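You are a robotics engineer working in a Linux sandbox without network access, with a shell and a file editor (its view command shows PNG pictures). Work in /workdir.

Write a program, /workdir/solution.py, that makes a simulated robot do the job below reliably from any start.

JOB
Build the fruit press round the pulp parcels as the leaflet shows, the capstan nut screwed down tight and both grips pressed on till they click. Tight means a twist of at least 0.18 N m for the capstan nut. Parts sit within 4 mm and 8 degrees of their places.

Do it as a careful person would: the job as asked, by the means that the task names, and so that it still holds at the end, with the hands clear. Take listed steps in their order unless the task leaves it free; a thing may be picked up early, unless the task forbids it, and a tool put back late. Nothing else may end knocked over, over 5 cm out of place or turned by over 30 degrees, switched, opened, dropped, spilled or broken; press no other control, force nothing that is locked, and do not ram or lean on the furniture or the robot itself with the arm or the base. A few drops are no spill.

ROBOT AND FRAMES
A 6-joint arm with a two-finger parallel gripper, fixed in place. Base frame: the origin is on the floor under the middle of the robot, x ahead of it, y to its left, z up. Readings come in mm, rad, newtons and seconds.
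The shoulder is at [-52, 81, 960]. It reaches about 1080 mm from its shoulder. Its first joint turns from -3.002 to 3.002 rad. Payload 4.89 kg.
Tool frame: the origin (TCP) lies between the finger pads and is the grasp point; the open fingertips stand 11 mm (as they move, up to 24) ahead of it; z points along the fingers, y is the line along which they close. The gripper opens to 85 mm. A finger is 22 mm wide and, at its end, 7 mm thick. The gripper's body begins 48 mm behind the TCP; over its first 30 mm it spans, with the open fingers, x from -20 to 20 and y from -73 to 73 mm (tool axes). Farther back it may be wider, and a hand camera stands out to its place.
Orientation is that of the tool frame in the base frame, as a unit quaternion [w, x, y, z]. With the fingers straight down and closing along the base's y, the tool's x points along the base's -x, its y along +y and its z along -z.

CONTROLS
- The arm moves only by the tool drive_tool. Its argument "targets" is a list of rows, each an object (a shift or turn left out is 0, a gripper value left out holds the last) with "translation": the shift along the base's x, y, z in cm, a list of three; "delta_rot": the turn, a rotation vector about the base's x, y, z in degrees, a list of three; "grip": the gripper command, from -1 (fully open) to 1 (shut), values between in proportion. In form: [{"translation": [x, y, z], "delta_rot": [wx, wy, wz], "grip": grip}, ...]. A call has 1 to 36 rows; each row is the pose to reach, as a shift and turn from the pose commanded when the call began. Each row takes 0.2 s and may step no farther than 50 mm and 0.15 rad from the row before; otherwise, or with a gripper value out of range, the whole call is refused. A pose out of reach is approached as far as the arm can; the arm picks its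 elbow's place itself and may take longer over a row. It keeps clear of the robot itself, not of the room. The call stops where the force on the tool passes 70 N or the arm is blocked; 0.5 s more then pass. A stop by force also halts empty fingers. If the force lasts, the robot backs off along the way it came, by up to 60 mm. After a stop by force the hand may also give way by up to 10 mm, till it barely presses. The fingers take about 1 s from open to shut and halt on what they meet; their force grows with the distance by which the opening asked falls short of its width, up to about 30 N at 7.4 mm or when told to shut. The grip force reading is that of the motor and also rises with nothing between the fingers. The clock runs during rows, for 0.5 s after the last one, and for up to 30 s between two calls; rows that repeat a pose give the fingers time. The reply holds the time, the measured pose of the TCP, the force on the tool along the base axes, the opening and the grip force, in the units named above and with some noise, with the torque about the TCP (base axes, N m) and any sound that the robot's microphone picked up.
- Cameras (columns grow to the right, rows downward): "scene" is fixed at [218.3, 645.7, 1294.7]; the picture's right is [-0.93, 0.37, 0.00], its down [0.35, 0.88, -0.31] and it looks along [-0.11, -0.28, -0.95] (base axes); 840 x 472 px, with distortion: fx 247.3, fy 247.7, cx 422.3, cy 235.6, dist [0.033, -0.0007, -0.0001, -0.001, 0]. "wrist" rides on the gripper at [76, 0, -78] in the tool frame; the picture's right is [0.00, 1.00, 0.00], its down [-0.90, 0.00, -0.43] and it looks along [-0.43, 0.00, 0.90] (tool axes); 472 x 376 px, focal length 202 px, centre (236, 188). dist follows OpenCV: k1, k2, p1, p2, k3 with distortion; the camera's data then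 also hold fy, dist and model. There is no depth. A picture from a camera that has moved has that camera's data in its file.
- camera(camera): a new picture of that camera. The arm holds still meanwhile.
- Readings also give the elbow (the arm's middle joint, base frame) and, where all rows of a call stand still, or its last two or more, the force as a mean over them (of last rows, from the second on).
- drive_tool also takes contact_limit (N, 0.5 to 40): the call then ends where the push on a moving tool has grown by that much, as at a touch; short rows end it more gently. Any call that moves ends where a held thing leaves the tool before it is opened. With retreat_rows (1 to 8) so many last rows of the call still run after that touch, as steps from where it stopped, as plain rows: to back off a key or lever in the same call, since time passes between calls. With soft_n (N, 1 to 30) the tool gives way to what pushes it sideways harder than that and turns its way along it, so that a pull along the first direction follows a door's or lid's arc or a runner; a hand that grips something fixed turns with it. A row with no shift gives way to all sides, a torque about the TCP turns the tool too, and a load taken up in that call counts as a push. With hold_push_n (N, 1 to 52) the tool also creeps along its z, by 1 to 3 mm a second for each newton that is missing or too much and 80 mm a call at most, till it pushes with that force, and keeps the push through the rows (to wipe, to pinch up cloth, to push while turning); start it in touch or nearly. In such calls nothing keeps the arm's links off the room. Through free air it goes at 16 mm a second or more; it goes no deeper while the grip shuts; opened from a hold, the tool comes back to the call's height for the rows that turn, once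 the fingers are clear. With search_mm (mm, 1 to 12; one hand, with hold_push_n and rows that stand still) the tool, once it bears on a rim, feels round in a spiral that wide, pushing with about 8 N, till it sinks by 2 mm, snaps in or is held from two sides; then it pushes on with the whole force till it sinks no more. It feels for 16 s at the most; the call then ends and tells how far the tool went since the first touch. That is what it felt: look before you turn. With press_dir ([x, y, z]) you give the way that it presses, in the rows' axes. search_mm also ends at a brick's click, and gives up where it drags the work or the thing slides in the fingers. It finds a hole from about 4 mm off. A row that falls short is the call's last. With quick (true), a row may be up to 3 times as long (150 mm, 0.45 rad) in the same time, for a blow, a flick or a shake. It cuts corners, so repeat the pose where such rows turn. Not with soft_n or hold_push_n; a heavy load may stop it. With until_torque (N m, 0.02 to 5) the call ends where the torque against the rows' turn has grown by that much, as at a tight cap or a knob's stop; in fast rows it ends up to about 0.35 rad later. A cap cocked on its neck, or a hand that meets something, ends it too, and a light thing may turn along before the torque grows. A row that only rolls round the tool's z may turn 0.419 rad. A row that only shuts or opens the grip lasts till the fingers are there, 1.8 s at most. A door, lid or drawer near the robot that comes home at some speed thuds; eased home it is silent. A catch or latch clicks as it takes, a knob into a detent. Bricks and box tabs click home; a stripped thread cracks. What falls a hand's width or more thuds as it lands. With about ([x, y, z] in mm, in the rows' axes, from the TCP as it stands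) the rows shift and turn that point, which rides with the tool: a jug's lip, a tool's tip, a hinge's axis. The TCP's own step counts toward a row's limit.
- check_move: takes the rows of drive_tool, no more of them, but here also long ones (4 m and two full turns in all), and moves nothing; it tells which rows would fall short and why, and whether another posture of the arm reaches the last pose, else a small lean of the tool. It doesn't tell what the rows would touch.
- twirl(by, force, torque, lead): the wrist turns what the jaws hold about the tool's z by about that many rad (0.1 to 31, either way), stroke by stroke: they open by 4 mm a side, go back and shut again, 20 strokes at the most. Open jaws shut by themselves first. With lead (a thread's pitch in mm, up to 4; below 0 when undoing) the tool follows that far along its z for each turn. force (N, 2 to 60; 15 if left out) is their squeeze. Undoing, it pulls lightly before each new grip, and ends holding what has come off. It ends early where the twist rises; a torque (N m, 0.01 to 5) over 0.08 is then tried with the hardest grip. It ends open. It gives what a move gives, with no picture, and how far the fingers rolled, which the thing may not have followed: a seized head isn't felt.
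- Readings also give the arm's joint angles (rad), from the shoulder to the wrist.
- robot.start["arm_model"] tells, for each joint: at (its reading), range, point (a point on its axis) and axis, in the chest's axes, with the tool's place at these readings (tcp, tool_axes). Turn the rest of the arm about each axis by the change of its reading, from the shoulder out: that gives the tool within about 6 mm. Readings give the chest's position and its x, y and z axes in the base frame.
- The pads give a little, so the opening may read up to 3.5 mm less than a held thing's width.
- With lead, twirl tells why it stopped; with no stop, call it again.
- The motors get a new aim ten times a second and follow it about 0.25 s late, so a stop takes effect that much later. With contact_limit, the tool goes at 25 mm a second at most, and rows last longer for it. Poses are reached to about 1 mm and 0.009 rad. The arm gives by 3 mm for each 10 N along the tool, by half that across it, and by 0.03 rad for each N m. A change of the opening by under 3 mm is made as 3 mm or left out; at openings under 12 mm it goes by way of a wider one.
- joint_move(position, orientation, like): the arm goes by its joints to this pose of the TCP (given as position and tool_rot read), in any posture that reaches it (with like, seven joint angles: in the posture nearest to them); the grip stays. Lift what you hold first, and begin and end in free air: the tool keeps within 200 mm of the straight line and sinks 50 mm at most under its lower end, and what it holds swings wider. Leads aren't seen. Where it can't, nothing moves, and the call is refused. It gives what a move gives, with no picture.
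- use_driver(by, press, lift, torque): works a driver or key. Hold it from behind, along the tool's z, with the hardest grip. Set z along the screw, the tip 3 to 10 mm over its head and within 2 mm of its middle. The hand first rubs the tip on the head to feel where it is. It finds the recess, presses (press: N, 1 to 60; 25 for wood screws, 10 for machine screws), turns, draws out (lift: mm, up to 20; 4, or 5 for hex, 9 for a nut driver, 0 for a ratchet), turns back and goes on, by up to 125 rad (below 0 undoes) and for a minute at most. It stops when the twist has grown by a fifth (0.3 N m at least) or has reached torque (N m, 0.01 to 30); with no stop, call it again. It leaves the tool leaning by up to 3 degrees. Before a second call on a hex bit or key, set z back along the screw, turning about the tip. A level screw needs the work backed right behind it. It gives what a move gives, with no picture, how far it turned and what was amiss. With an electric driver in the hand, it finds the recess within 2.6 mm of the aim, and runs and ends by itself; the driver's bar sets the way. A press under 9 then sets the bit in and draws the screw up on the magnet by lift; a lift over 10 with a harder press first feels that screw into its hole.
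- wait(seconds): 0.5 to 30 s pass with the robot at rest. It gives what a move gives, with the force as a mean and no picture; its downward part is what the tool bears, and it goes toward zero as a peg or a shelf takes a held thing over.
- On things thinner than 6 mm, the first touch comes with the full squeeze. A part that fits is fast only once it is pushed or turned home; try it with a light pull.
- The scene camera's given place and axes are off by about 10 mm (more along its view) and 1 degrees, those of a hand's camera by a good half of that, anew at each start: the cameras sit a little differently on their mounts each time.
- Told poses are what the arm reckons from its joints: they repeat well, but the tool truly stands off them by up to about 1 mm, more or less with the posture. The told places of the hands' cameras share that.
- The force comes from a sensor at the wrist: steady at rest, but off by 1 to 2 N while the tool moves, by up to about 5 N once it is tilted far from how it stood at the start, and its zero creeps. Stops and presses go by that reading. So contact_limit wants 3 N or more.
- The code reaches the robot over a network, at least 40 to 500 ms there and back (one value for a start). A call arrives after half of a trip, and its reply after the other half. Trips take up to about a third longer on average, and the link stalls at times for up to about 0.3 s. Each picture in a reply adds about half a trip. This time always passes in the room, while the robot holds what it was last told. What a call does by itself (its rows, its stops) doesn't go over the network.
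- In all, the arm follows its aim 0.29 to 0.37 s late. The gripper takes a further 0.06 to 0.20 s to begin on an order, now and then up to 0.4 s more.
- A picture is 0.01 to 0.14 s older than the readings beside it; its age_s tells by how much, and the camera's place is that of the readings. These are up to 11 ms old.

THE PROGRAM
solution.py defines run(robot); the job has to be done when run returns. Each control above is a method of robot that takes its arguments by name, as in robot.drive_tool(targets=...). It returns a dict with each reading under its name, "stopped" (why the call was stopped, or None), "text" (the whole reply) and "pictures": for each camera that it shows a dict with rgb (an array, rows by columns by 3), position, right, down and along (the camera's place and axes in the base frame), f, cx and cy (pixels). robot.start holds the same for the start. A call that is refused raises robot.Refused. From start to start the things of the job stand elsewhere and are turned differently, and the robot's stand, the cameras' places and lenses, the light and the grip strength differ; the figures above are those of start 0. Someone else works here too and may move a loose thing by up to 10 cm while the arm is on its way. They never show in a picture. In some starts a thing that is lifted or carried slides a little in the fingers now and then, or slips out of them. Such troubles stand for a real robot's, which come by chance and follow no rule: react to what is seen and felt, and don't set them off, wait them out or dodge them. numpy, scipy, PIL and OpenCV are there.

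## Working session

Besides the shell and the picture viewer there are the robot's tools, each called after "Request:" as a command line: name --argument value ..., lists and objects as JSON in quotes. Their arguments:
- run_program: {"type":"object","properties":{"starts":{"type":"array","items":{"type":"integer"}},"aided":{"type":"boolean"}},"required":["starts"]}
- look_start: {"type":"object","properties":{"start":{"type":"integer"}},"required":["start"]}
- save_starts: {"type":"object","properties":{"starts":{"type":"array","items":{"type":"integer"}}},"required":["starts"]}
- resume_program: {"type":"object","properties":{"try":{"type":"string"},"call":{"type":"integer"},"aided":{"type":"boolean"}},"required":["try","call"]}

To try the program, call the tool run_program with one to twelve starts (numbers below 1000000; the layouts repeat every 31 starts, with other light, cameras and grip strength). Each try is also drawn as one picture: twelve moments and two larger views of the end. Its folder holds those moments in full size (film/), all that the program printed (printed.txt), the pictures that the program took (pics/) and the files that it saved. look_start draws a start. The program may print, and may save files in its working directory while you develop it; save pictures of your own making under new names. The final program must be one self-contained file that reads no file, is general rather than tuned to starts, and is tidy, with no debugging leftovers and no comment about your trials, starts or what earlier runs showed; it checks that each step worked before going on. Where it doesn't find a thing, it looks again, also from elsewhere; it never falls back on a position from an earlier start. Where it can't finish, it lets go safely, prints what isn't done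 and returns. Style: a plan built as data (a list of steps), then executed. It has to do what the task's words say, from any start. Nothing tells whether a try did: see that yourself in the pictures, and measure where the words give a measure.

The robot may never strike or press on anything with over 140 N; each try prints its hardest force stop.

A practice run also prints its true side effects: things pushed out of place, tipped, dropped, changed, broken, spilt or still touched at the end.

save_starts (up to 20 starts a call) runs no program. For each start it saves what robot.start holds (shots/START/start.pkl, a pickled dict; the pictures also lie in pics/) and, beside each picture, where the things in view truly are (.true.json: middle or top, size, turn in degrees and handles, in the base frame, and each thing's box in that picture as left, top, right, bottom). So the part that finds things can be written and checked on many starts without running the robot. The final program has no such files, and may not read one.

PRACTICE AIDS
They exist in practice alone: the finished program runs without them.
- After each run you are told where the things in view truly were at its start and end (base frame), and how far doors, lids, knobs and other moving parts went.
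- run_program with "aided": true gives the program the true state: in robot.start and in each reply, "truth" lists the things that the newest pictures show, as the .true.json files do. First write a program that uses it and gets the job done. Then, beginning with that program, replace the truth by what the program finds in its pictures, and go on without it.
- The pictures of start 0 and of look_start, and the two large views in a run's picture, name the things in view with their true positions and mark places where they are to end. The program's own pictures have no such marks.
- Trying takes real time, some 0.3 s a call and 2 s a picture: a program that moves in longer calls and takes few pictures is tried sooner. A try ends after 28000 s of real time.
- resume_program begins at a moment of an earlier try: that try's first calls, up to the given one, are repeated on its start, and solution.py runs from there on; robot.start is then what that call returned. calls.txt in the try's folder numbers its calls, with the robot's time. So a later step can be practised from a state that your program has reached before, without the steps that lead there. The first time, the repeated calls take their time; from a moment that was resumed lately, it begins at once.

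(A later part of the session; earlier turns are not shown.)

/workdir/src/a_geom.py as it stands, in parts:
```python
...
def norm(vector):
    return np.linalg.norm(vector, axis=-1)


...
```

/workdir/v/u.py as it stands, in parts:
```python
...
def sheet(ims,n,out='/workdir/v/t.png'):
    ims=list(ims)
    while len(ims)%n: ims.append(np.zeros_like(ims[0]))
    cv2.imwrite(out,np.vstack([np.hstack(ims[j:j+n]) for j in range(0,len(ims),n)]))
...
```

Request:
run_program --starts '[2,5,6,7]'

```text
start 2: the program ran to its end; ended at 851 s after 369 calls; force stops 0; side effects: none; picture: runs/023_start2/film.png
truly, at the start (base frame, mm): fruit press pan middle [701.0, 162.0, 846.0], turned -103.0 degrees; drain disc middle [642.0, 400.0, 758.0], turned -77.0 degrees; pulp parcel middle [882.0, 635.0, 769.0], turned 3.0 degrees; basket half middle [678.0, 612.0, 782.0], turned 76.0 degrees; locking staple middle [602.0, -268.0, 769.0], turned -123.0 degrees; pressing board middle [601.0, -51.0, 757.0], turned -58.0 degrees; pressing block middle [639.0, -176.0, 752.0], turned 97.0 degrees; pulp parcel middle [867.0, 376.0, 769.0], turned -177.0 degrees; basket half middle [818.0, 454.0, 782.0], turned 3.0 degrees; locking staple middle [580.0, -301.0, 769.0], turned -123.0 degrees; pressing board middle [711.0, -44.0, 757.0], turned -80.0 degrees; pressing block middle [849.0, -81.0, 752.0], turned -177.0 degrees; pressure plate middle [968.0, -177.0, 749.0], turned -114.0 degrees; capstan nut middle [892.0, -302.0, 754.0], turned 8.0 degrees; wooden grip middle [840.0, -221.0, 752.0], turned 69.0 degrees; wooden grip middle [892.0, 22.0, 752.0], turned -108.0 degrees
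truly, at the end (base frame, mm): fruit press pan middle [701.0, 162.0, 846.0], turned -103.0 degrees; drain disc middle [717.0, 158.0, 813.0], turned -104.0 degrees; pulp parcel middle [682.0, 165.0, 828.0], turned 77.0 degrees; basket half middle [752.0, 150.0, 837.0], turned -102.0 degrees; locking staple middle [698.0, 78.0, 872.0], turned -102.0 degrees; pressing board middle [688.0, 165.0, 874.0], turned 78.0 degrees; pressing block middle [709.0, 135.0, 899.0], turned 78.0 degrees; basket half middle [681.0, 166.0, 837.0], turned 78.0 degrees; locking staple middle [734.0, 240.0, 872.0], turned -102.0 degrees; pressing board middle [746.0, 153.0, 874.0], turned -102.0 degrees; pressing block middle [720.0, 182.0, 899.0], turned -102.0 degrees; pressure plate middle [717.0, 159.0, 920.0], turned -50.0 degrees; capstan nut middle [716.0, 158.0, 943.0], turned 40.0 degrees; wooden grip middle [758.0, 194.0, 961.0], turned 132.0 degrees; wooden grip middle [674.0, 123.0, 961.0], turned -169.0 degrees; leaflet middle [1089.0, 251.0, 873.0], turned -93.0 degrees
The press is built.

start 5: the program ran to its end; ended at 965 s after 420 calls; force stops 0; side effects: none; picture: runs/023_start5/film.png
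truly, at the start (base frame, mm): fruit press pan middle [622.0, -348.0, 846.0], turned -41.0 degrees; drain disc middle [784.0, -155.0, 758.0], turned -46.0 degrees; pulp parcel middle [852.0, -281.0, 769.0], turned 81.0 degrees; basket half middle [931.0, 9.0, 782.0], turned 75.0 degrees; locking staple middle [373.0, -630.0, 769.0], turned -118.0 degrees; pressing board middle [529.0, -655.0, 757.0], turned -139.0 degrees; pressing block middle [705.0, -606.0, 752.0], turned -31.0 degrees; pulp parcel middle [1045.0, -265.0, 769.0], turned 91.0 degrees; basket half middle [970.0, -151.0, 782.0], turned -142.0 degrees; locking staple middle [354.0, -666.0, 769.0], turned -118.0 degrees; pressing board middle [497.0, -508.0, 757.0], turned -123.0 degrees; pressing block middle [433.0, -797.0, 752.0], turned -124.0 degrees; pressure plate middle [586.0, -761.0, 749.0], turned -125.0 degrees; capstan nut middle [369.0, -832.0, 754.0], turned 121.0 degrees; wooden grip middle [389.0, -503.0, 752.0], turned -72.0 degrees; wooden grip middle [418.0, -581.0, 752.0], turned 90.0 degrees
truly, at the end (base frame, mm): fruit press pan middle [622.0, -348.0, 846.0], turned -41.0 degrees; basket half middle [655.0, -309.0, 837.0], turned -40.0 degrees; locking staple middle [569.0, -283.0, 872.0], turned 139.0 degrees; pressing board middle [613.0, -360.0, 874.0], turned 139.0 degrees; pressing block middle [650.0, -353.0, 899.0], turned 139.0 degrees; pulp parcel middle [655.0, -309.0, 828.0], turned -41.0 degrees; basket half middle [608.0, -365.0, 837.0], turned 139.0 degrees; locking staple middle [695.0, -391.0, 872.0], turned 139.0 degrees; pressing board middle [652.0, -315.0, 874.0], turned -41.0 degrees; pressing block middle [613.0, -322.0, 899.0], turned -41.0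 degrees; pressure plate middle [632.0, -338.0, 920.0], turned -76.0 degrees; capstan nut middle [632.0, -337.0, 943.0], turned 98.0 degrees; wooden grip middle [624.0, -282.0, 961.0], turned 170.0 degrees; wooden grip middle [640.0, -391.0, 961.0], turned 173.0 degrees
The press is built.

start 6: the program ran to its end; ended at 954 s after 347 calls; force stops 0; side effects: none; picture: runs/023_start6/film.png
truly, at the start (base frame, mm): fruit press pan middle [641.0, -373.0, 846.0], turned -141.0 degrees; drain disc middle [667.0, -118.0, 758.0], turned -130.0 degrees; pulp parcel middle [748.0, -220.0, 769.0], turned -139.0 degrees; basket half middle [887.0, 87.0, 782.0], turned -117.0 degrees; locking staple middle [277.0, -552.0, 769.0], turned -133.0 degrees; pressing board middle [396.0, -396.0, 757.0], turned -135.0 degrees; pressing block middle [382.0, -611.0, 752.0], turned -133.0 degrees; pulp parcel middle [891.0, -239.0, 769.0], turned -139.0 degrees; basket half middle [1010.0, -91.0, 782.0], turned 95.0 degrees; locking staple middle [250.0, -582.0, 769.0], turned -133.0 degrees; pressing board middle [509.0, -557.0, 757.0], turned -158.0 degrees; pressing block middle [565.0, -644.0, 752.0], turned 158.0 degrees; pressure plate middle [514.0, -760.0, 749.0], turned 160.0 degrees; capstan nut middle [172.0, -636.0, 754.0], turned -54.0 degrees; wooden grip middle [545.0, -224.0, 752.0], turned 166.0 degrees; wooden grip middle [359.0, -497.0, 752.0], turned 179.0 degrees
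truly, at the end (base frame, mm): fruit press pan middle [641.0, -373.0, 846.0], turned -141.0 degrees; drain disc middle [651.0, -384.0, 813.0], turned -144.0 degrees; basket half middle [674.0, -412.0, 837.0], turned -141.0 degrees; locking staple middle [587.0, -436.0, 872.0], turned -141.0 degrees; pressing board middle [632.0, -361.0, 874.0], turned 40.0 degrees; pressing block middle [632.0, -398.0, 899.0], turned -140.0 degrees; basket half middle [628.0, -355.0, 837.0], turned 39.0 degrees; locking staple middle [715.0, -330.0, 872.0], turned -140.0 degrees; pressing board middle [670.0, -407.0, 874.0], turned -141.0 degrees; pressing block middle [669.0, -367.0, 899.0], turned -141.0 degrees; pressure plate middle [651.0, -384.0, 920.0], turned 166.0 degrees; capstan nut middle [650.0, -384.0, 943.0], turned 0.0 degrees; wooden grip middle [705.0, -385.0, 961.0], turned 101.0 degrees; wooden grip middle [595.0, -384.0, 961.0], turned 142.0 degrees; leaflet middle [842.0, -611.0, 873.0], turned -135.0 degrees
The press is built.

start 7: the program ran to its end; ended at 973 s after 431 calls; force stops 0; side effects: none; picture: runs/023_start7/film.png
truly, at the start (base frame, mm): fruit press pan middle [755.0, -283.0, 846.0], turned 40.0 degrees; drain disc middle [727.0, -6.0, 758.0], turned -113.0 degrees; pulp parcel middle [822.0, -114.0, 769.0], turned -25.0 degrees; basket half middle [924.0, 179.0, 782.0], turned 55.0 degrees; locking staple middle [286.0, -401.0, 769.0], turned -121.0 degrees; pressing board middle [590.0, -182.0, 757.0], turned 37.0 degrees; pressing block middle [584.0, -394.0, 752.0], turned 62.0 degrees; pulp parcel middle [982.0, -143.0, 769.0], turned 27.0 degrees; basket half middle [1000.0, 53.0, 782.0], turned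 -132.0 degrees; locking staple middle [265.0, -436.0, 769.0], turned -121.0 degrees; pressing board middle [440.0, -244.0, 757.0], turned -127.0 degrees; pressing block middle [631.0, -536.0, 752.0], turned 98.0 degrees; pressure plate middle [533.0, -626.0, 749.0], turned -58.0 degrees; capstan nut middle [395.0, -511.0, 754.0], turned 64.0 degrees; wooden grip middle [489.0, -302.0, 752.0], turned 159.0 degrees; wooden grip middle [704.0, -454.0, 752.0], turned -80.0 degrees
truly, at the end (base frame, mm): fruit press pan middle [755.0, -283.0, 846.0], turned 40.0 degrees; drain disc middle [746.0, -271.0, 813.0], turned -163.0 degrees; basket half middle [723.0, -243.0, 837.0], turned 40.0 degrees; locking staple middle [683.0, -324.0, 872.0], turned -141.0 degrees; pressing board middle [727.0, -249.0, 874.0], turned 39.0 degrees; pressing block middle [764.0, -255.0, 899.0], turned 39.0 degrees; basket half middle [769.0, -299.0, 837.0], turned -140.0 degrees; locking staple middle [809.0, -217.0, 872.0], turned -140.0 degrees; pressing board middle [765.0, -294.0, 874.0], turned -140.0 degrees; pressing block middle [727.0, -285.0, 899.0], turned 40.0 degrees; pressure plate middle [746.0, -271.0, 920.0], turned -35.0 degrees; capstan nut middle [745.0, -272.0, 943.0], turned -179.0 degrees; wooden grip middle [800.0, -270.0, 961.0], turned 122.0 degrees; wooden grip middle [690.0, -273.0, 961.0], turned 154.0 degrees; leaflet middle [925.0, -481.0, 873.0], turned -131.0 degrees
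The press is built.
```

```bash
cd /workdir; cp -r src src_bak2; ls runs/023_start2; for s in 2 5 6 7; do ./lg 023_start$s | grep '!!!\|seek\|recover\|put_down\|search\|cl: 13\|heard\|end real\|stock\| False \|runs/' | cut -c1-330; done
```

```text
calls.txt
dbg
film
film.png
log.txt
pics
printed.txt
solution.py
state
views.pkl
/workdir/runs/023_start2
[44 69s] pan [716.1 158.9 739.2] [-0. -0. -103.] mount [1.2 -3.5 -4.5] [-0.7 0.3 -0.5] stock plate 1.16 block 1.14 parcel 1.14 block 1.12 board 1.11 disc 1.10 grip 1.09 board 1.09 half 1.01 parcel 1.01 nut 1.00 grip 1.00 half 0.94 staple 1.00 staple 
[90 173s] !!!!! Setback the parcel has turned too far in the fingers
[98 191s] seek parcel -> None
[98 191s] recover -> None
[111 217s] {cl: 13.0} z 850.6 F [-1.1, -1.7, -0.3] T [0.23, -0.08, -0.06] op 39.2 26.2 stopped in row 6: 
[316 751s] {cl: 13.0} z 983.8 F [-5.0, 0.6, 4.2] T [0.35, 0.38, 0.37] op 23.6 26.9 stopped in row 6: 
[321 765s] {'hold_push_n': 13.0, 'press_dir': [0, 0, -1], 'search_mm': 3} z 965.8 F [-4.3, 0.1, 5.4] T [0.24, 0.29, 0.47] op 22.8 26.9 
[334 788s] !!!!! Setback the grip needs another grasp
[336 791s] recover -> None
[369 851s] end real 1258 cpu 39
/workdir/runs/023_start5
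[36 57s] pan [631.7 -337. 738.9] [0. 0. -40.5] mount [-0.9 -2.4 -3.] [0.3 -0.3 -0.6] stock block 1.28 block 1.23 plate 1.20 half 1.15 board 1.14 grip 1.13 grip 1.12 parcel 1.12 board 1.11 disc 1.07 nut 1.06 half 1.04 parcel 0.99 staple 1.00 staple 1.
[73 142s] move parcel False cost 22.1 tilt 38 cam low op 85 at [1045. -264. 768.] r 1020 cpu 1.9
[79 156s] !!!!! Setback the fingers missed the parcel
[81 159s] recover -> None
[81 159s] move parcel False cost 22.3 tilt 38 cam low op 85 at [1045. -265. 769.] r 1021 cpu 1.8
[87 170s] !!!!! Setback the fingers missed the parcel
[89 174s] recover -> None
[89 174s] move parcel False cost 22.0 tilt 38 cam low op 85 at [1044. -265. 769.] r 1019 cpu 1.8
[95 184s] !!!!! Setback the fingers missed the parcel
[97 188s] recover -> None
[97 188s] move parcel False cost 21.8 tilt 38 cam low op 85 at [1043. -265. 769.] r 1019 cpu 2.0
[103 199s] !!!!! Setback the fingers missed the parcel
[105 202s] recover -> None
[105 202s] move parcel False cost 21.6 tilt 38 cam low op 85 at [1043. -267. 769.] r 1018 cpu 1.9
[111 213s] !!!!! Setback the fingers missed the parcel
[113 216s] recover -> None
[113 216s] move parcel False cost 21.6 tilt 38 cam low op 85 at [1042. -269. 769.] r 1018 cpu 1.8
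[119 227s] !!!!! Setback the fingers missed the parcel
[121 230s] recover -> None
[121 230s] move parcel False cost 20.6 tilt 46 cam low op 85 at [1041. -271. 769.] r 1018 cpu 1.3
[127 242s] !!!!! Setback the fingers missed the parcel
[129 245s] recover -> None
[129 245s] move parcel False cost 20.2 tilt 46 cam low op 85 at [1040. -270. 769.] r 1016 cpu 1.3
[131 248s] recheck parcel False [0. -0. 0.] [0. 0. -0.] ag 0.16 at [1040. -270. 769.]
[133 251s] seek parcel -> None
[133 251s] !!!!! Setback the parcel was not where it had been
[134 253s] recover -> None
[134 253s] move parcel False cost 19.8 tilt 46 cam low op 85 at [1053. -284. 768.] r 1033 cpu 1.3
[147 277s] put_down -> None
[150 285s] recheck parcel False [-0. 0. 0.] [0. 0. -0.] ag 0.19 at [785. -149. 768.]
[152 289s] seek parcel -> None
[152 289s] !!!!! Setback the parcel was not where it had been
[153 291s] recover -> None
[265 510s] !!!!! Setback the arm was stopped: stopped in row 5: the held thing left the tool; the commanded pose is now the measured one
[270 517s] seek board -> None
[270 517s] recover -> None
[420 965s] end real 1315 cpu 56
/workdir/runs/023_start6
[46 91s] pan [649.2 -383.4 738.5] [-0. -0. -140.8] mount [0.7 1.4 3.] [-0.1 0.3 -0.1] stock block 1.25 plate 1.22 block 1.21 board 1.16 parcel 1.15 board 1.13 disc 1.12 half 1.12 nut 1.10 parcel 1.09 grip 1.08 grip 1.02 half 1.02 staple 1.00 staple 1
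[59 134s] {cl: 13.0} z 987.7 F [-3.8, -1.1, -1.8] T [0.13, -0.33, 0.24] op 23.2 26.6 stopped in row 6: 
[64 154s] {'hold_push_n': 13.0, 'press_dir': [0, 0, -1], 'search_mm': 3} z 901.9 F [-4.1, -1.1, -1.9] T [0.15, -0.33, 0.29] op 23.2 26.6 
[65 160s] {cl: 13.0} z 830.5 F [-3.7, -0.2, 7.3] T [-0.03, -0.33, 0.3] op 23.2 27.0 
[210 504s] {cl: 13.0} z 896.0 F [-1.9, 1.1, 8.2] T [0.09, -0.03, -0.07] op 16.1 26.8 
[347 954s] end real 1317 cpu 41
/workdir/runs/023_start7
[36 55s] pan [745.7 -270.4 739.6] [0. 0. 40.2] mount [0.1 3.3 7.4] [0.3 0.3 -0.4] stock plate 1.19 block 1.18 half 1.17 block 1.15 board 1.13 grip 1.13 disc 1.12 board 1.11 parcel 1.10 parcel 1.09 grip 1.07 nut 1.03 half 1.03 staple 1.00 staple 1.00 
[81 155s] {} z 1024.3 F [-0.1, 0.8, 0.6] T [-0.12, 0.01, 0.02] op 0.0 8.6 heard: thud|stopped in row 17: the held thing left the tool; the commanded pose is now the measured one
[81 155s] !!!!! Setback the arm was stopped: stopped in row 17: the held thing left the tool; the commanded pose is now the measured one
[86 161s] seek parcel -> None
[86 161s] recover -> None
[86 161s] move parcel False cost 5.9 tilt 0 cam low op 56 at [883. -200. 768.] r 847 cpu 2.3
[99 187s] put_down -> None
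[166 321s] {cl: 13.0} z 914.0 F [0.5, 1.1, 2.2] T [-0.11, 0.07, 0.02] op 7.9 43.1 stopped in row 6: 
[171 346s] {'hold_push_n': 13.0, 'press_dir': [0, 0, -1], 'search_mm': 3} z 913.6 F [0.1, -1.8, 8.7] T [-0.14, -0.03, -0.02] op 7.9 42.7 
[172 348s] {cl: 13.0} z 913.6 F [0.6, -0.6, 1.5] T [-0.04, 0.07, 0.03] op 7.9 43.0 stopped in row 5: 
[177 357s] {cl: 13.0} z 913.9 F [-1.4, 0.6, 13.8] T [-0.19, 0.04, -0.01] op 7.9 42.7 
[324 770s] !!!!! Setback the grip has turned too far in the fingers
[332 788s] seek grip -> None
[332 788s] recover -> None
[341 804s] !!!!! Setback the grip has turned too far in the fingers
[349 822s] seek grip -> None
[349 822s] recover -> None
[358 839s] !!!!! Setback the grip has turned too far in the fingers
[366 856s] seek grip -> None
[366 856s] recover -> None
[378 878s] {cl: 13.0} z 984.0 F [0.6, -0.7, 4.7] T [0.53, 0.11, 0.05] op 23.2 43.4 stopped in row 6: 
[383 889s] {'hold_push_n': 13.0, 'press_dir': [0, 0, -1], 'search_mm': 3} z 968.5 F [-0.2, -1.8, 6.2] T [0.57, 0.11, 0.1] op 22.8 42.4 
[406 933s] {cl: 13.0} z 983.2 F [-4.5, 2.4, 4.6] T [0.31, 0.43, 0.04] op 23.6 42.8 stopped in row 6: 
[411 942s] {'hold_push_n': 13.0, 'press_dir': [0, 0, -1], 'search_mm': 3} z 967.2 F [-3.3, 2.2, 4.7] T [0.35, 0.4, 0.07] op 23.6 42.7 
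[431 973s] end real 1414 cpu 45
```

```bash
cd /workdir && cat > v/stat.py <<'E'
import sys,glob,re,collections,numpy as np
np.set_printoptions(precision=2,suppress=True,linewidth=200)
D=collections.defaultdict(list)
for tag in sys.argv[1:]:
  for f in sorted(glob.glob(f'/workdir/runs/{tag}*/log.txt')):
    last=None
    for l in open(f):
        w=l.split()
        if len(w)<4: continue
        num=lambda s:[float(x) for x in re.findall(r'-?\d+\.?\d*(?:e-?\d+)?',s)]
        ag=re.search(r'ag (\d\.\d+)',l);br=[num(b) for b in re.findall(r'\[([^\]]*)\]',l)[1:]]
        if w[2]=='held': D['held ag',w[3]].append(float(ag[1]));D['held dpos',w[3]].append(np.linalg.norm(br[0]));D['held drot',w[3]].append(np.linalg.norm(br[1]));D['held op',w[3]].append(float(re.search(r'op (\S+)',l)[1]));last=w[3]
        if w[2]=='recheck': D['recheck ag',w[3]].append(float(ag[1]))
        if w[2]=='onpress': D['on ag',w[3]].append(float(ag[1]));D['on z',w[3]].append(br[0][2]);D['on moved',w[3]].append(np.linalg.norm(br[2]));last=None
        if w[2]=='press': D['press ag',str(last)].append(float(ag[1]));D['press d',str(last)].append(np.linalg.norm(br[0][:2]));last=None
        if w[2]=='lowered': D['lowered z',w[3]].append(br[0][2])
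for key in sorted({k[0] for k in D}):
    print(key.ljust(10),' | '.join('%s %.2f %.2f %.2f'%(k[1][:5],min(v),np.median(v),max(v)) for k,v in D.items() if k[0]==key))
E
mv v/stat.py v/stats1.py; python3 v/stats1.py 023
```

```text
held ag    disc 0.18 0.69 0.87 | parce 0.18 0.76 0.89 | half 0.68 0.71 0.77 | stapl 0.64 0.76 0.88 | board 0.68 0.77 0.89 | block 0.78 0.86 0.94 | plate 0.73 0.80 0.88 | nut 0.64 0.69 0.71 | grip 0.59 0.72 0.92
held dpos  disc 0.00 0.54 10.20 | parce 0.00 0.98 3.81 | half 0.00 0.25 1.16 | stapl 0.22 1.03 3.58 | board 0.14 0.57 3.69 | block 0.10 0.94 2.38 | plate 0.10 0.46 0.73 | nut 0.10 0.62 2.84 | grip 0.00 1.21 3.50
held drot  disc 0.00 0.22 1.73 | parce 0.22 1.03 7.11 | half 0.00 0.22 2.03 | stapl 0.24 1.10 2.90 | board 0.10 0.39 1.41 | block 0.10 0.39 3.90 | plate 0.10 0.19 0.57 | nut 0.22 0.32 0.59 | grip 0.44 1.81 4.85
held op    disc 23.20 23.60 24.20 | parce 37.90 38.90 42.10 | half 9.90 10.15 10.50 | stapl 7.90 8.00 8.20 | board 16.00 16.05 16.10 | block 23.90 24.00 24.20 | plate 30.40 30.80 31.60 | nut 28.30 28.45 28.50 | grip 23.20 23.60 23.80
lowered z  disc 0.00 0.25 0.80 | parce 0.10 0.65 1.40 | half -0.30 0.10 0.30 | stapl -0.50 0.90 1.70 | board 0.00 0.55 1.30 | block -0.90 -0.25 0.60 | plate 0.70 1.15 1.60 | nut 11.70 12.15 13.00 | grip -0.90 1.10 3.00
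on ag      disc 0.91 0.94 0.96 | parce 0.65 0.71 0.82 | half 0.64 0.78 0.84 | stapl 0.67 0.77 0.89 | board 0.71 0.81 0.84 | block 0.59 0.75 0.79 | plate 0.69 0.77 0.86 | nut 0.50 0.69 0.83 | grip 0.46 0.76 0.87
on moved   disc 0.37 1.16 1.85 | parce 0.61 1.33 1.52 | half 0.24 0.64 0.71 | stapl 0.37 0.79 1.08 | board 0.30 0.73 1.12 | block 0.76 1.30 2.30 | plate 0.57 0.64 0.81 | nut 0.45 1.21 2.18 | grip 1.23 1.97 4.80
on z       disc 56.10 56.70 57.80 | parce 58.30 59.05 59.40 | half 55.30 55.40 55.90 | stapl 106.70 106.95 107.30 | board 117.00 117.50 118.70 | block 146.70 147.10 147.60 | plate 172.20 172.30 172.50 | nut 189.90 191.30 197.00 | grip 200.90 202.55 203.30
press ag   disc 0.84 0.88 0.95 | None 0.57 0.70 0.87 | parce 0.56 0.74 0.83 | half 0.58 0.71 0.89 | stapl 0.62 0.74 0.82 | board 0.56 0.62 0.74 | block 0.64 0.72 0.76 | plate 0.57 0.66 0.69 | nut 0.53 0.59 0.66 | grip 0.32 0.57 0.61
press d    disc 0.10 0.54 1.30 | None 0.00 0.42 1.22 | parce 0.22 0.55 0.92 | half 0.54 0.83 1.28 | stapl 0.22 0.81 1.57 | board 0.10 0.70 1.17 | block 0.10 0.59 0.82 | plate 0.10 0.21 0.28 | nut 0.32 0.34 0.41 | grip 0.10 0.50 1.93
recheck ag disc 0.61 0.72 0.74 | parce 0.16 0.64 0.78 | half 0.69 0.74 0.77 | stapl 0.51 0.65 0.74 | board 0.67 0.80 0.83 | block 0.85 0.89 0.94 | plate 0.76 0.88 0.91 | nut 0.68 0.72 0.76 | grip 0.62 0.73 0.85
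```

```bash
cd /workdir && f() { ./lg $1 | grep -v ' {} z.*[0-9] $\| wait' | awk -F'[][ ]' -v a=$2 -v b=$3 '$2>=a && $2<=b' | cut -c1-200; }; declare -f f > v/f.sh; f 023_start2 78 118; echo; f 023_start5 73 80; f 023_start5 121 158; f 023_start5 255 275
```

```text
[80 152s] press [0.3 0.4 -0.5 0.2] ag 0.79 n 1338
[80 152s] onpress parcel ag 0.65 n 139 [0.4 36.7 59.3] [0. 0. 1.3] moved [0.4 -0.5 -0.2]
[81 154s] ===== 3 second pulp parcel real 153 cpu 18
[81 154s] move parcel True cost 7.7 tilt 38 cam low op 56 at [882. 637. 769.] r 1040 cpu 0.1
[83 157s] recheck parcel True [1.3 -1.2 -0.2] [0. 0. -0.2] ag 0.69 at [883. 636. 769.]
[85 162s] {cl: 6.0} z 794.5 F [-3.0, -0.3, 1.6] T [0.02, -0.23, 0.01] op 56.4 0.1 
[88 166s] held parcel True [-0.3 0.4 -3.5] [0.2 6.9 1.7] ag 0.22 n 135 op 39.2 Fz -0.6
[90 173s] held parcel True [0.2 -0.1 -0.6] [0.5 -1. 0.3] ag 0.63 n 106 op 39.2 Fz -2.6
[90 173s] press [0.1 -0.8 -0.3 -0.2] ag 0.56 n 1108
[90 173s] !!!!! Setback the parcel has turned too far in the fingers
[93 185s] {cl: 6.0} z 793.8 F [-2.1, -0.3, 3.3] T [0.04, -0.14, 0.08] op 39.2 26.5 
[98 191s] seek parcel -> None
[98 191s] recover -> None
[98 191s] move parcel True cost 7.8 tilt 38 cam low op 56 at [883. 637. 768.] r 1041 cpu 0.1
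[100 194s] recheck parcel True [0.7 -1. -0.2] [0. 0. -0.1] ag 0.65 at [883. 636. 768.]
[102 198s] {cl: 6.0} z 793.5 F [-3.0, -0.4, 2.0] T [0.03, -0.19, 0.04] op 56.4 0.1 
[105 202s] held parcel True [-0.8 0.4 -3.7] [0.1 6.7 1.6] ag 0.20 n 139 op 39.6 Fz -1.0
[107 209s] held parcel True [0.2 0. -0.7] [0.4 -1.6 0.1] ag 0.66 n 101 op 39.6 Fz -2.8
[107 209s] press [0.1 0.5 -0.1 -0.1] ag 0.57 n 1114
[109 214s] {cl: 6.0} z 855.4 F [-1.0, -2.0, -2.1] T [0.15, -0.1, -0.06] op 39.6 26.8 
[110 215s] {cl: 6.0} z 852.0 F [-0.8, -2.3, -1.9] T [0.25, -0.11, -0.04] op 39.2 27.3 stopped in row 6: 
[111 217s] {cl: 13.0} z 850.6 F [-1.1, -1.7, -0.3] T [0.23, -0.08, -0.06] op 39.2 26.2 stopped in row 6: 
[113 220s] held parcel True [-0.9 0.1 2.7] [-1.3 -0.3 -1.1] ag 0.71 n 102 op 39.2 Fz -2.9
[113 220s] press [0.3 -0.6 0.2 -0.] ag 0.58 n 1103
[115 224s] {cl: 6.0} z 857.1 F [-1.3, -2.5, -2.5] T [0.25, -0.14, -0.08] op 39.2 27.1 
[116 226s] {cl: 6.0} z 850.5 F [-1.4, -2.1, 0.1] T [0.22, -0.1, -0.08] op 39.2 26.8 stopped in row 7: 
[116 226s] lowered parcel [-0.2 0.6 0.6]

[73 142s] ===== 3 second pulp parcel real 141 cpu 18
[73 142s] move parcel False cost 22.1 tilt 38 cam low op 85 at [1045. -264. 768.] r 1020 cpu 1.9
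[75 148s] recheck parcel True [-0.9 -0.4 0.2] [0. 0. -0.4] ag 0.46 at [1045. -265. 769.]
[77 152s] {cl: 6.0} z 793.6 F [0.0, -0.3, 0.9] T [0.11, 0.03, 0.0] op 85.0 0.0 
[79 156s] !!!!! Setback the fingers missed the parcel
[121 230s] recover -> None
[121 230s] move parcel False cost 20.6 tilt 46 cam low op 85 at [1041. -271. 769.] r 1018 cpu 1.3
[123 234s] recheck parcel True [1.6 1.1 -0.1] [0. 0. 0.3] ag 0.41 at [1040. -270. 769.]
[125 237s] {cl: 6.0} z 793.5 F [0.3, 0.5, 1.4] T [0.11, 0.09, -0.06] op 84.6 0.0 
[127 242s] !!!!! Setback the fingers missed the parcel
[129 245s] recover -> None
[129 245s] move parcel False cost 20.2 tilt 46 cam low op 85 at [1040. -270. 769.] r 1016 cpu 1.3
[131 248s] recheck parcel False [0. -0. 0.] [0. 0. -0.] ag 0.16 at [1040. -270. 769.]
[133 251s] seek parcel -> None
[133 251s] !!!!! Setback the parcel was not where it had been
[134 253s] recover -> None
[134 253s] move parcel False cost 19.8 tilt 46 cam low op 85 at [1053. -284. 768.] r 1033 cpu 1.3
[136 257s] recheck parcel True [0.7 0.5 0.5] [0. 0. -0.7] ag 0.50 at [1052. -283. 768.]
[138 260s] {cl: 6.0} z 792.6 F [-0.3, -0.6, 1.8] T [0.22, 0.1, 0.07] op 85.0 0.0 
[141 265s] held parcel True [0.9 0.3 2.5] [-0.2 -0.3 1.3] ag 0.21 n 165 op 42.1 Fz -0.8
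[143 269s] held parcel True [0. 0. 0.1] [-0.3 0.1 0.1] ag 0.18 n 163 op 42.1 Fz -1.9
[145 274s] {cl: 6.0} z 795.3 F [0.8, 2.6, 0.1] T [-0.31, 0.08, -0.08] op 42.1 22.6 stopped in row 10: 
[147 277s] put_down -> None
[147 277s] move parcel True cost 5.0 tilt 28 cam low op 56 at [785. -149. 768.] r 740 cpu 0.5
[150 285s] recheck parcel False [-0. 0. 0.] [0. 0. -0.] ag 0.19 at [785. -149. 768.]
[152 289s] seek parcel -> None
[152 289s] !!!!! Setback the parcel was not where it had been
[153 291s] recover -> None
[153 291s] move parcel True cost 4.8 tilt 28 cam low op 56 at [787. -148. 768.] r 742 cpu 0.6
[155 295s] recheck parcel True [-0.8 -0. 0.] [0. 0. -0.6] ag 0.70 at [786. -149. 768.]
[157 300s] {cl: 6.0} z 793.9 F [-0.1, -1.0, 0.0] T [0.16, -0.02, 0.06] op 56.2 0.0 
[258 496s] press [0.3 -0.2 -0.5 0.1] ag 0.71 n 3246
[258 496s] onpress board ag 0.84 n 450 [0.7 -29.8 117.7] [0. 0. 179.7] moved [0.1 -0.4 0.1]
[259 497s] ===== 9 second pressing board real 478 cpu 43
[259 497s] move board True cost 11.1 tilt 38 cam high op 31 at [497. -508. 757.] r 670 cpu 0.5
[261 502s] recheck board True [-0. -0.2 -0.2] [0. 0. -0.] ag 0.82 at [497. -508. 757.]
[263 506s] {cl: 6.0} z 779.5 F [0.0, -0.8, -0.1] T [0.18, -0.01, 0.07] op 30.8 0.1 
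[265 510s] {} z 804.9 F [-0.6, -0.8, -1.2] T [0.25, -0.13, 0.03] op 0.0 21.1 stopped in row 5: the held thing left the tool; the commanded pose is now the measured one
[265 510s] !!!!! Setback the arm was stopped: stopped in row 5: the held thing left the tool; the commanded pose is now the measured one
[270 517s] seek board -> None
[270 517s] recover -> None
[270 517s] move board True cost 11.2 tilt 38 cam high op 31 at [497. -508. 756.] r 670 cpu 0.5
[272 522s] recheck board True [-0.2 -0.4 0.2] [0. 0. -0.1] ag 0.83 at [497. -508. 756.]
[274 526s] {cl: 6.0} z 778.4 F [-0.4, -0.9, -0.9] T [0.23, -0.1, 0.03] op 31.6 0.1 
```

```bash
cd /workdir && . v/f.sh; f 023_start6 46 72; echo; f 023_start7 72 90;  f 023_start7 158 182; f 023_start7 314 326;  f 023_start7 366 414; f 023_start2 308 322
```

```text
[46 91s] pan [649.2 -383.4 738.5] [-0. -0. -140.8] mount [0.7 1.4 3.] [-0.1 0.3 -0.1] stock block 1.25 plate 1.22 block 1.21 board 1.16 parcel 1.15 board 1.13 disc 1.12 half 1.12 nut 1.10 parcel 1.09 
[47 106s] ===== 1 drain disc over the spindle real 96 cpu 16
[47 106s] move disc True cost 3.7 tilt 46 cam low op 40 at [666. -117. 758.] r 617 cpu 1.0
[49 111s] recheck disc True [0.1 -0.3 -0.7] [0. 0. -0.1] ag 0.73 at [666. -117. 757.]
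[51 117s] {cl: 6.0} z 777.1 F [-3.6, -1.3, -0.2] T [0.2, -0.29, 0.18] op 39.7 0.1 
[54 121s] held disc True [9.2 0.3 -4.4] [1.1 1.2 -0.6] ag 0.18 n 340 op 23.6 Fz -2.0
[56 127s] held disc True [-0. -0.1 -0.1] [-0.1 -0. 0.1] ag 0.87 n 340 op 23.6 Fz -1.9
[56 127s] press [0.5 0.3 -0.2 0.2] ag 0.92 n 376
[58 132s] {cl: 6.0} z 988.8 F [-3.7, -1.5, -0.4] T [0.14, -0.33, 0.27] op 23.6 26.4 stopped in row 9: 
[59 134s] {cl: 13.0} z 987.7 F [-3.8, -1.1, -1.8] T [0.13, -0.33, 0.24] op 23.2 26.6 stopped in row 6: 
[61 135s] held disc True [1.1 0. -2.] [-0.4 0.8 0.5] ag 0.58 n 343 op 23.2 Fz -2.4
[61 135s] press [-0.1 0. -0.2 -0.] ag 0.95 n 393
[63 140s] {cl: 6.0} z 981.6 F [-3.5, -1.4, -3.4] T [0.07, -0.43, 0.28] op 23.2 26.4 stopped in row 10: 
[64 154s] {'hold_push_n': 13.0, 'press_dir': [0, 0, -1], 'search_mm': 3} z 901.9 F [-4.1, -1.1, -1.9] T [0.15, -0.33, 0.29] op 23.2 26.6 
[65 160s] {cl: 13.0} z 830.5 F [-3.7, -0.2, 7.3] T [-0.03, -0.33, 0.3] op 23.2 27.0 
[65 160s] lowered disc [-1.3 0.6 0.]
[70 168s] press [0.1 -0.3 0.7 0.1] ag 0.72 n 1408
[70 168s] onpress disc ag 0.93 n 399 [0. 0.2 56.9] [0. 0. 104.3] moved [1.4 -0.8 0.9]
[71 171s] ===== 2 first pulp parcel real 168 cpu 18
[71 171s] move parcel True cost 5.4 tilt 14 cam low op 56 at [890. -239. 767.] r 864 cpu 1.4

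[72 137s] press [0.1 0.4 -0.1 0.] ag 0.86 n 1448
[72 137s] onpress parcel ag 0.72 n 161 [0.8 35.7 59.4] [0. 0. -0.2] moved [0.6 -0. -0.1]
[73 138s] ===== 3 second pulp parcel real 141 cpu 18
[73 138s] move parcel True cost 5.6 tilt 14 cam low op 56 at [982. -141. 769.] r 933 cpu 0.1
[75 142s] recheck parcel True [-0.2 -1.1 -0.3] [0. 0. -0.2] ag 0.66 at [982. -143. 769.]
[77 147s] {cl: 6.0} z 793.8 F [-1.3, 1.7, 0.7] T [-0.25, -0.17, -0.06] op 55.9 0.1 
[80 151s] held parcel True [-1. 0.4 -0.5] [-0.2 1.1 0.5] ag 0.81 n 141 op 38.4 Fz -1.7
[81 155s] {} z 1024.3 F [-0.1, 0.8, 0.6] T [-0.12, 0.01, 0.02] op 0.0 8.6 heard: thud|stopped in row 17: the held thing left the tool; the commanded pose is now the measured one
[81 155s] !!!!! Setback the arm was stopped: stopped in row 17: the held thing left the tool; the commanded pose is now the measured one
[86 161s] seek parcel -> None
[86 161s] recover -> None
[86 161s] move parcel False cost 5.9 tilt 0 cam low op 56 at [883. -200. 768.] r 847 cpu 2.3
[88 165s] recheck parcel True [0.4 -0.7 0.1] [0. 0. 1.2] ag 0.78 at [883. -201. 768.]
[90 170s] {cl: 6.0} z 792.4 F [0.2, 0.0, 1.4] T [0.0, 0.0, 0.02] op 56.4 0.1 
[158 306s] {cl: 6.0} z 806.0 F [-0.3, 0.3, 1.5] T [-0.06, -0.04, 0.02] op 22.3 0.2 
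[161 309s] held staple True [-0.4 -0.3 0.9] [0.7 -0.2 -0.3] ag 0.85 n 108 op 7.9 Fz -0.2
[163 314s] held staple True [2.2 -0.2 1.3] [-0.8 -1.4 -0.3] ag 0.87 n 110 op 7.9 Fz 0.1
[163 314s] press [0.5 0.6 0.1 0.1] ag 0.82 n 2521
[165 319s] {cl: 6.0} z 914.0 F [0.6, 0.8, 1.2] T [-0.1, 0.05, 0.03] op 7.9 42.4 stopped in row 18: 
[166 321s] {cl: 13.0} z 914.0 F [0.5, 1.1, 2.2] T [-0.11, 0.07, 0.02] op 7.9 43.1 stopped in row 6: 
[168 323s] held staple True [-0.4 -0.1 0.8] [-0.2 0.2 -0.2] ag 0.83 n 110 op 7.9 Fz -0.3
[168 323s] press [0.2 -0.1 0.1 0.1] ag 0.81 n 2487
[170 328s] {cl: 6.0} z 914.2 F [-0.1, 0.7, 1.7] T [-0.11, -0.07, 0.03] op 7.9 42.8 stopped in row 19: 
[171 346s] {'hold_push_n': 13.0, 'press_dir': [0, 0, -1], 'search_mm': 3} z 913.6 F [0.1, -1.8, 8.7] T [-0.14, -0.03, -0.02] op 7.9 42.7 
[172 348s] {cl: 13.0} z 913.6 F [0.6, -0.6, 1.5] T [-0.04, 0.07, 0.03] op 7.9 43.0 stopped in row 5: 
[174 349s] held staple True [-0.1 -0.8 -0.2] [-1. -0.7 0.] ag 0.87 n 191 op 7.9 Fz -0.2
[174 349s] press [-0.3 0.9 0.1 -0.6] ag 0.72 n 2499
[176 355s] {cl: 6.0} z 913.6 F [1.0, 0.4, 1.8] T [-0.04, 0.07, 0.03] op 7.9 43.5 stopped in row 19: 
[177 357s] {cl: 13.0} z 913.9 F [-1.4, 0.6, 13.8] T [-0.19, 0.04, -0.01] op 7.9 42.7 
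[179 358s] held staple True [-0.4 -0. 0.9] [-0.1 0.2 -0.1] ag 0.88 n 192 op 7.9 Fz 0.5
[179 358s] press [0.1 -0.2 -0.2 0.] ag 0.72 n 2464
[181 364s] {cl: 6.0} z 913.6 F [0.0, 0.4, 1.8] T [-0.12, -0.07, 0.0] op 7.9 42.5 stopped in row 19: 
[181 364s] lowered staple [1.9 -0.5 1.7]
[314 750s] press [-0.3 0.2 -0.5 0.] ag 0.71 n 2842
[314 750s] onpress nut ag 0.71 n 526 [-0.7 -0. 191.1] [0. 0. 143.6] moved [-0.6 -0.1 1.3]
[315 753s] ===== 14 first grip pressed on real 1125 cpu 39
[315 753s] move grip True cost 0.9 tilt 0 cam low op 38 at [489. -300. 751.] r 523 cpu 0.2
[317 756s] recheck grip True [-0.2 -0.3 0.4] [0. -0.9 -0.1] ag 0.70 at [489. -301. 751.]
[319 760s] {cl: 6.0} z 767.5 F [0.2, 0.7, 2.0] T [-0.11, 0.01, 0.03] op 38.4 0.1 
[322 764s] held grip True [0.1 -0.2 0.4] [0.2 4.5 -0.6] ag 0.72 n 118 op 23.6 Fz 0.2
[324 770s] held grip True [1.2 -0. -1.1] [-0. 1. 0.2] ag 0.76 n 118 op 23.6 Fz 4.4
[324 770s] press [0. -0.4 -0.9 -0.3] ag 0.32 n 456
[324 770s] !!!!! Setback the grip has turned too far in the fingers
[366 856s] seek grip -> None
[366 856s] recover -> None
[366 856s] move grip True cost 0.9 tilt 0 cam low op 38 at [488. -305. 750.] r 526 cpu 0.2
[368 859s] recheck grip True [0.5 -0.1 -1.3] [0. -2.9 -0.3] ag 0.75 at [487. -305. 750.]
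[370 863s] {cl: 6.0} z 766.2 F [0.5, -0.1, 0.9] T [0.02, 0.05, 0.05] op 38.9 0.1 
[373 866s] held grip True [-1.4 -0.3 0.8] [0.5 -1.3 -0.9] ag 0.59 n 113 op 23.2 Fz 0.7
[375 873s] held grip True [-0.3 -0.1 0.6] [-0.1 -1. 0.7] ag 0.69 n 114 op 23.2 Fz 3.5
[375 873s] press [-0.2 0.2 -0.1 0.1] ag 0.61 n 446
[377 876s] {cl: 6.0} z 984.2 F [0.8, -1.1, 4.9] T [0.61, 0.14, 0.08] op 23.2 43.2 stopped in row 7: 
[378 878s] {cl: 13.0} z 984.0 F [0.6, -0.7, 4.7] T [0.53, 0.11, 0.05] op 23.2 43.4 stopped in row 6: 
[380 879s] held grip True [-0.1 -0. 0.1] [-0.2 -1. 0.6] ag 0.69 n 112 op 23.2 Fz 3.1
[380 879s] press [0.2 -0.1 -0. -0.2] ag 0.58 n 511
[382 882s] {cl: 6.0} z 984.4 F [0.2, -1.3, 4.4] T [0.63, 0.11, 0.17] op 23.2 42.5 stopped in row 7: 
[383 889s] {'hold_push_n': 13.0, 'press_dir': [0, 0, -1], 'search_mm': 3} z 968.5 F [-0.2, -1.8, 6.2] T [0.57, 0.11, 0.1] op 22.8 42.4 
[383 889s] lowered grip [1. -2.5 0.9]
[388 898s] press [-0.2 0.4 1.1 0.4] ag 0.72 n 2721
[388 898s] onpress grip ag 0.87 n 150 [43.2 -32.8 201.4] [0. 0. -21.4] moved [-1.7 2.2 0.1]
[391 904s] {cl: 6.0} z 1005.1 F [0.1, 0.4, 1.4] T [-0.06, -0.02, 0.04] op 0.0 35.0 stopped in row 9: 
[393 907s] ===== 15 second grip pressed on real 1316 cpu 44
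[393 907s] move grip True cost 0.4 tilt 0 cam low op 38 at [705. -454. 751.] r 789 cpu 0.0
[396 913s] recheck grip True [0.6 -0. -0.4] [0. -0.9 -0.1] ag 0.67 at [704. -455. 751.]
[398 917s] {cl: 6.0} z 767.3 F [0.2, 1.0, 0.8] T [-0.16, 0.02, 0.02] op 38.4 0.1 
[401 920s] held grip True [-2.5 -0.3 1.4] [0.6 -2. -0.6] ag 0.60 n 117 op 23.6 Fz 0.4
[403 927s] held grip True [-0.7 0.1 1.1] [-1. -0.9 1.5] ag 0.69 n 117 op 23.6 Fz 3.3
[403 927s] press [0.4 -0.5 -1. -0.3] ag 0.55 n 1156
[405 931s] {cl: 6.0} z 983.5 F [-2.8, 1.8, 4.6] T [0.33, 0.36, 0.04] op 23.6 42.8 stopped in row 7: 
[406 933s] {cl: 13.0} z 983.2 F [-4.5, 2.4, 4.6] T [0.31, 0.43, 0.04] op 23.6 42.8 stopped in row 6: 
[408 934s] held grip True [-0. -0. -0.] [-0.3 -0.5 0.1] ag 0.71 n 117 op 23.6 Fz 3.5
[408 934s] press [0.6 -0. -0.1 0.2] ag 0.56 n 1360
[410 937s] {cl: 6.0} z 983.5 F [-3.4, 2.2, 4.6] T [0.37, 0.44, 0.04] op 23.6 42.6 stopped in row 8: 
[411 942s] {'hold_push_n': 13.0, 'press_dir': [0, 0, -1], 'search_mm': 3} z 967.2 F [-3.3, 2.2, 4.7] T [0.35, 0.4, 0.07] op 23.6 42.7 
[411 942s] lowered grip [2.9 -0.8 0.9]
[308 736s] {cl: 6.0} z 766.4 F [-0.9, -0.2, -0.4] T [0.02, -0.12, 0.02] op 38.4 0.0 
[311 740s] held grip True [-1.9 0.3 1.3] [-0.2 -3.2 0.3] ag 0.64 n 114 op 23.6 Fz -0.6
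[313 746s] held grip True [-0.7 -0.1 1.] [0.9 -0.8 -1.3] ag 0.67 n 116 op 23.6 Fz 4.0
[313 746s] press [0. -0.3 -0.8 -0.4] ag 0.49 n 681
[315 750s] {cl: 6.0} z 985.1 F [-4.9, 0.7, 5.5] T [0.35, 0.33, 0.43] op 23.6 26.8 stopped in row 7: 
[316 751s] {cl: 13.0} z 983.8 F [-5.0, 0.6, 4.2] T [0.35, 0.38, 0.37] op 23.6 26.9 stopped in row 6: 
[318 752s] held grip True [-1.8 0.1 -0.7] [-0.7 -4. 1.4] ag 0.68 n 115 op 23.6 Fz 3.1
[318 752s] press [0.2 -0.3 0.2 0.4] ag 0.45 n 839
[320 756s] {cl: 6.0} z 984.0 F [-4.5, 0.7, 3.8] T [0.25, 0.21, 0.35] op 23.6 26.5 stopped in row 7: 
[321 765s] {'hold_push_n': 13.0, 'press_dir': [0, 0, -1], 'search_mm': 3} z 965.8 F [-4.3, 0.1, 5.4] T [0.24, 0.29, 0.47] op 22.8 26.9 
[321 765s] lowered grip [3.8 -2.1 -0.9]
```

```bash
cd /workdir && ./lg 023_start5 | awk -F'[][ ]' '$2>=77 && $2<=141' | grep ' {} ' | cut -c1-120; cd v; python3 - <<'E'
import cv2,u,glob
fs=[glob.glob('/workdir/runs/023_start%s/dbg/%s*'%a)[0] for a in (('2','088'),('5','075'),('5','141'),('5','150'),('6','054'),('7','163'))]
u.sheet([cv2.resize(cv2.imread(f),None,fx=.55,fy=.55,interpolation=cv2.INTER_AREA) for f in fs],3)
E
```

```text
[78 155s] {} z 794.1 F [0.1, -0.4, 1.3] T [0.13, 0.04, 0.03] op 63.2 25.8 
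[79 156s] {} z 794.1 F [-0.2, 0.0, 0.9] T [0.07, 0.02, -0.01] op 85.0 0.1 
[84 164s] {} z 827.5 F [0.4, -0.4, 1.8] T [0.19, 0.11, -0.01] op 85.0 0.1 
[86 169s] {} z 794.7 F [-0.3, -0.8, 4.4] T [0.25, -0.01, 0.02] op 62.4 25.4 
[87 170s] {} z 793.5 F [-0.1, -0.4, 1.7] T [0.16, 0.06, -0.01] op 85.0 0.1 
[92 178s] {} z 826.9 F [0.1, -0.5, 1.4] T [0.18, 0.08, 0.01] op 85.0 0.1 
[94 183s] {} z 794.5 F [-1.5, 0.9, 4.3] T [0.36, -0.01, 0.1] op 62.4 25.2 
[95 184s] {} z 794.3 F [0.6, -0.7, 1.3] T [0.2, 0.13, -0.01] op 85.0 0.0 
[100 192s] {} z 827.4 F [-0.3, -0.2, 1.7] T [0.16, 0.04, 0.01] op 85.0 0.1 
[102 197s] {} z 794.9 F [-0.6, -0.9, 3.8] T [0.17, -0.02, 0.04] op 62.8 25.4 
[103 199s] {} z 793.8 F [0.3, -0.2, 1.5] T [0.15, 0.09, -0.02] op 85.0 0.0 
[108 207s] {} z 827.1 F [0.1, -0.2, 2.1] T [0.19, 0.1, -0.01] op 85.0 0.1 
[110 212s] {} z 794.5 F [-0.1, 0.2, 1.4] T [0.24, 0.08, 0.0] op 62.4 25.5 
[111 213s] {} z 794.5 F [0.2, -0.7, 1.4] T [0.2, 0.09, 0.01] op 85.0 0.1 
[116 221s] {} z 827.5 F [0.2, -0.4, 1.6] T [0.17, 0.08, 0.0] op 85.0 0.1 
[118 226s] {} z 794.9 F [1.1, -1.0, 4.7] T [0.25, 0.13, 0.01] op 62.8 25.8 
[119 227s] {} z 794.1 F [0.0, 0.0, 1.7] T [0.14, 0.07, -0.01] op 84.6 0.1 
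[124 235s] {} z 827.7 F [0.5, 0.2, 1.6] T [0.15, 0.1, -0.05] op 84.6 0.1 
[126 240s] {} z 794.5 F [1.2, 0.0, 4.1] T [0.17, 0.04, -0.1] op 34.7 24.1 
[127 242s] {} z 793.1 F [0.2, 0.3, 1.2] T [0.12, 0.06, -0.04] op 85.0 0.1 
[137 258s] {} z 826.3 F [0.0, -0.9, 1.6] T [0.21, 0.12, 0.05] op 85.0 0.1 
[139 263s] {} z 795.5 F [-0.9, -0.6, 5.5] T [0.13, 0.21, 0.03] op 41.7 22.8 
```

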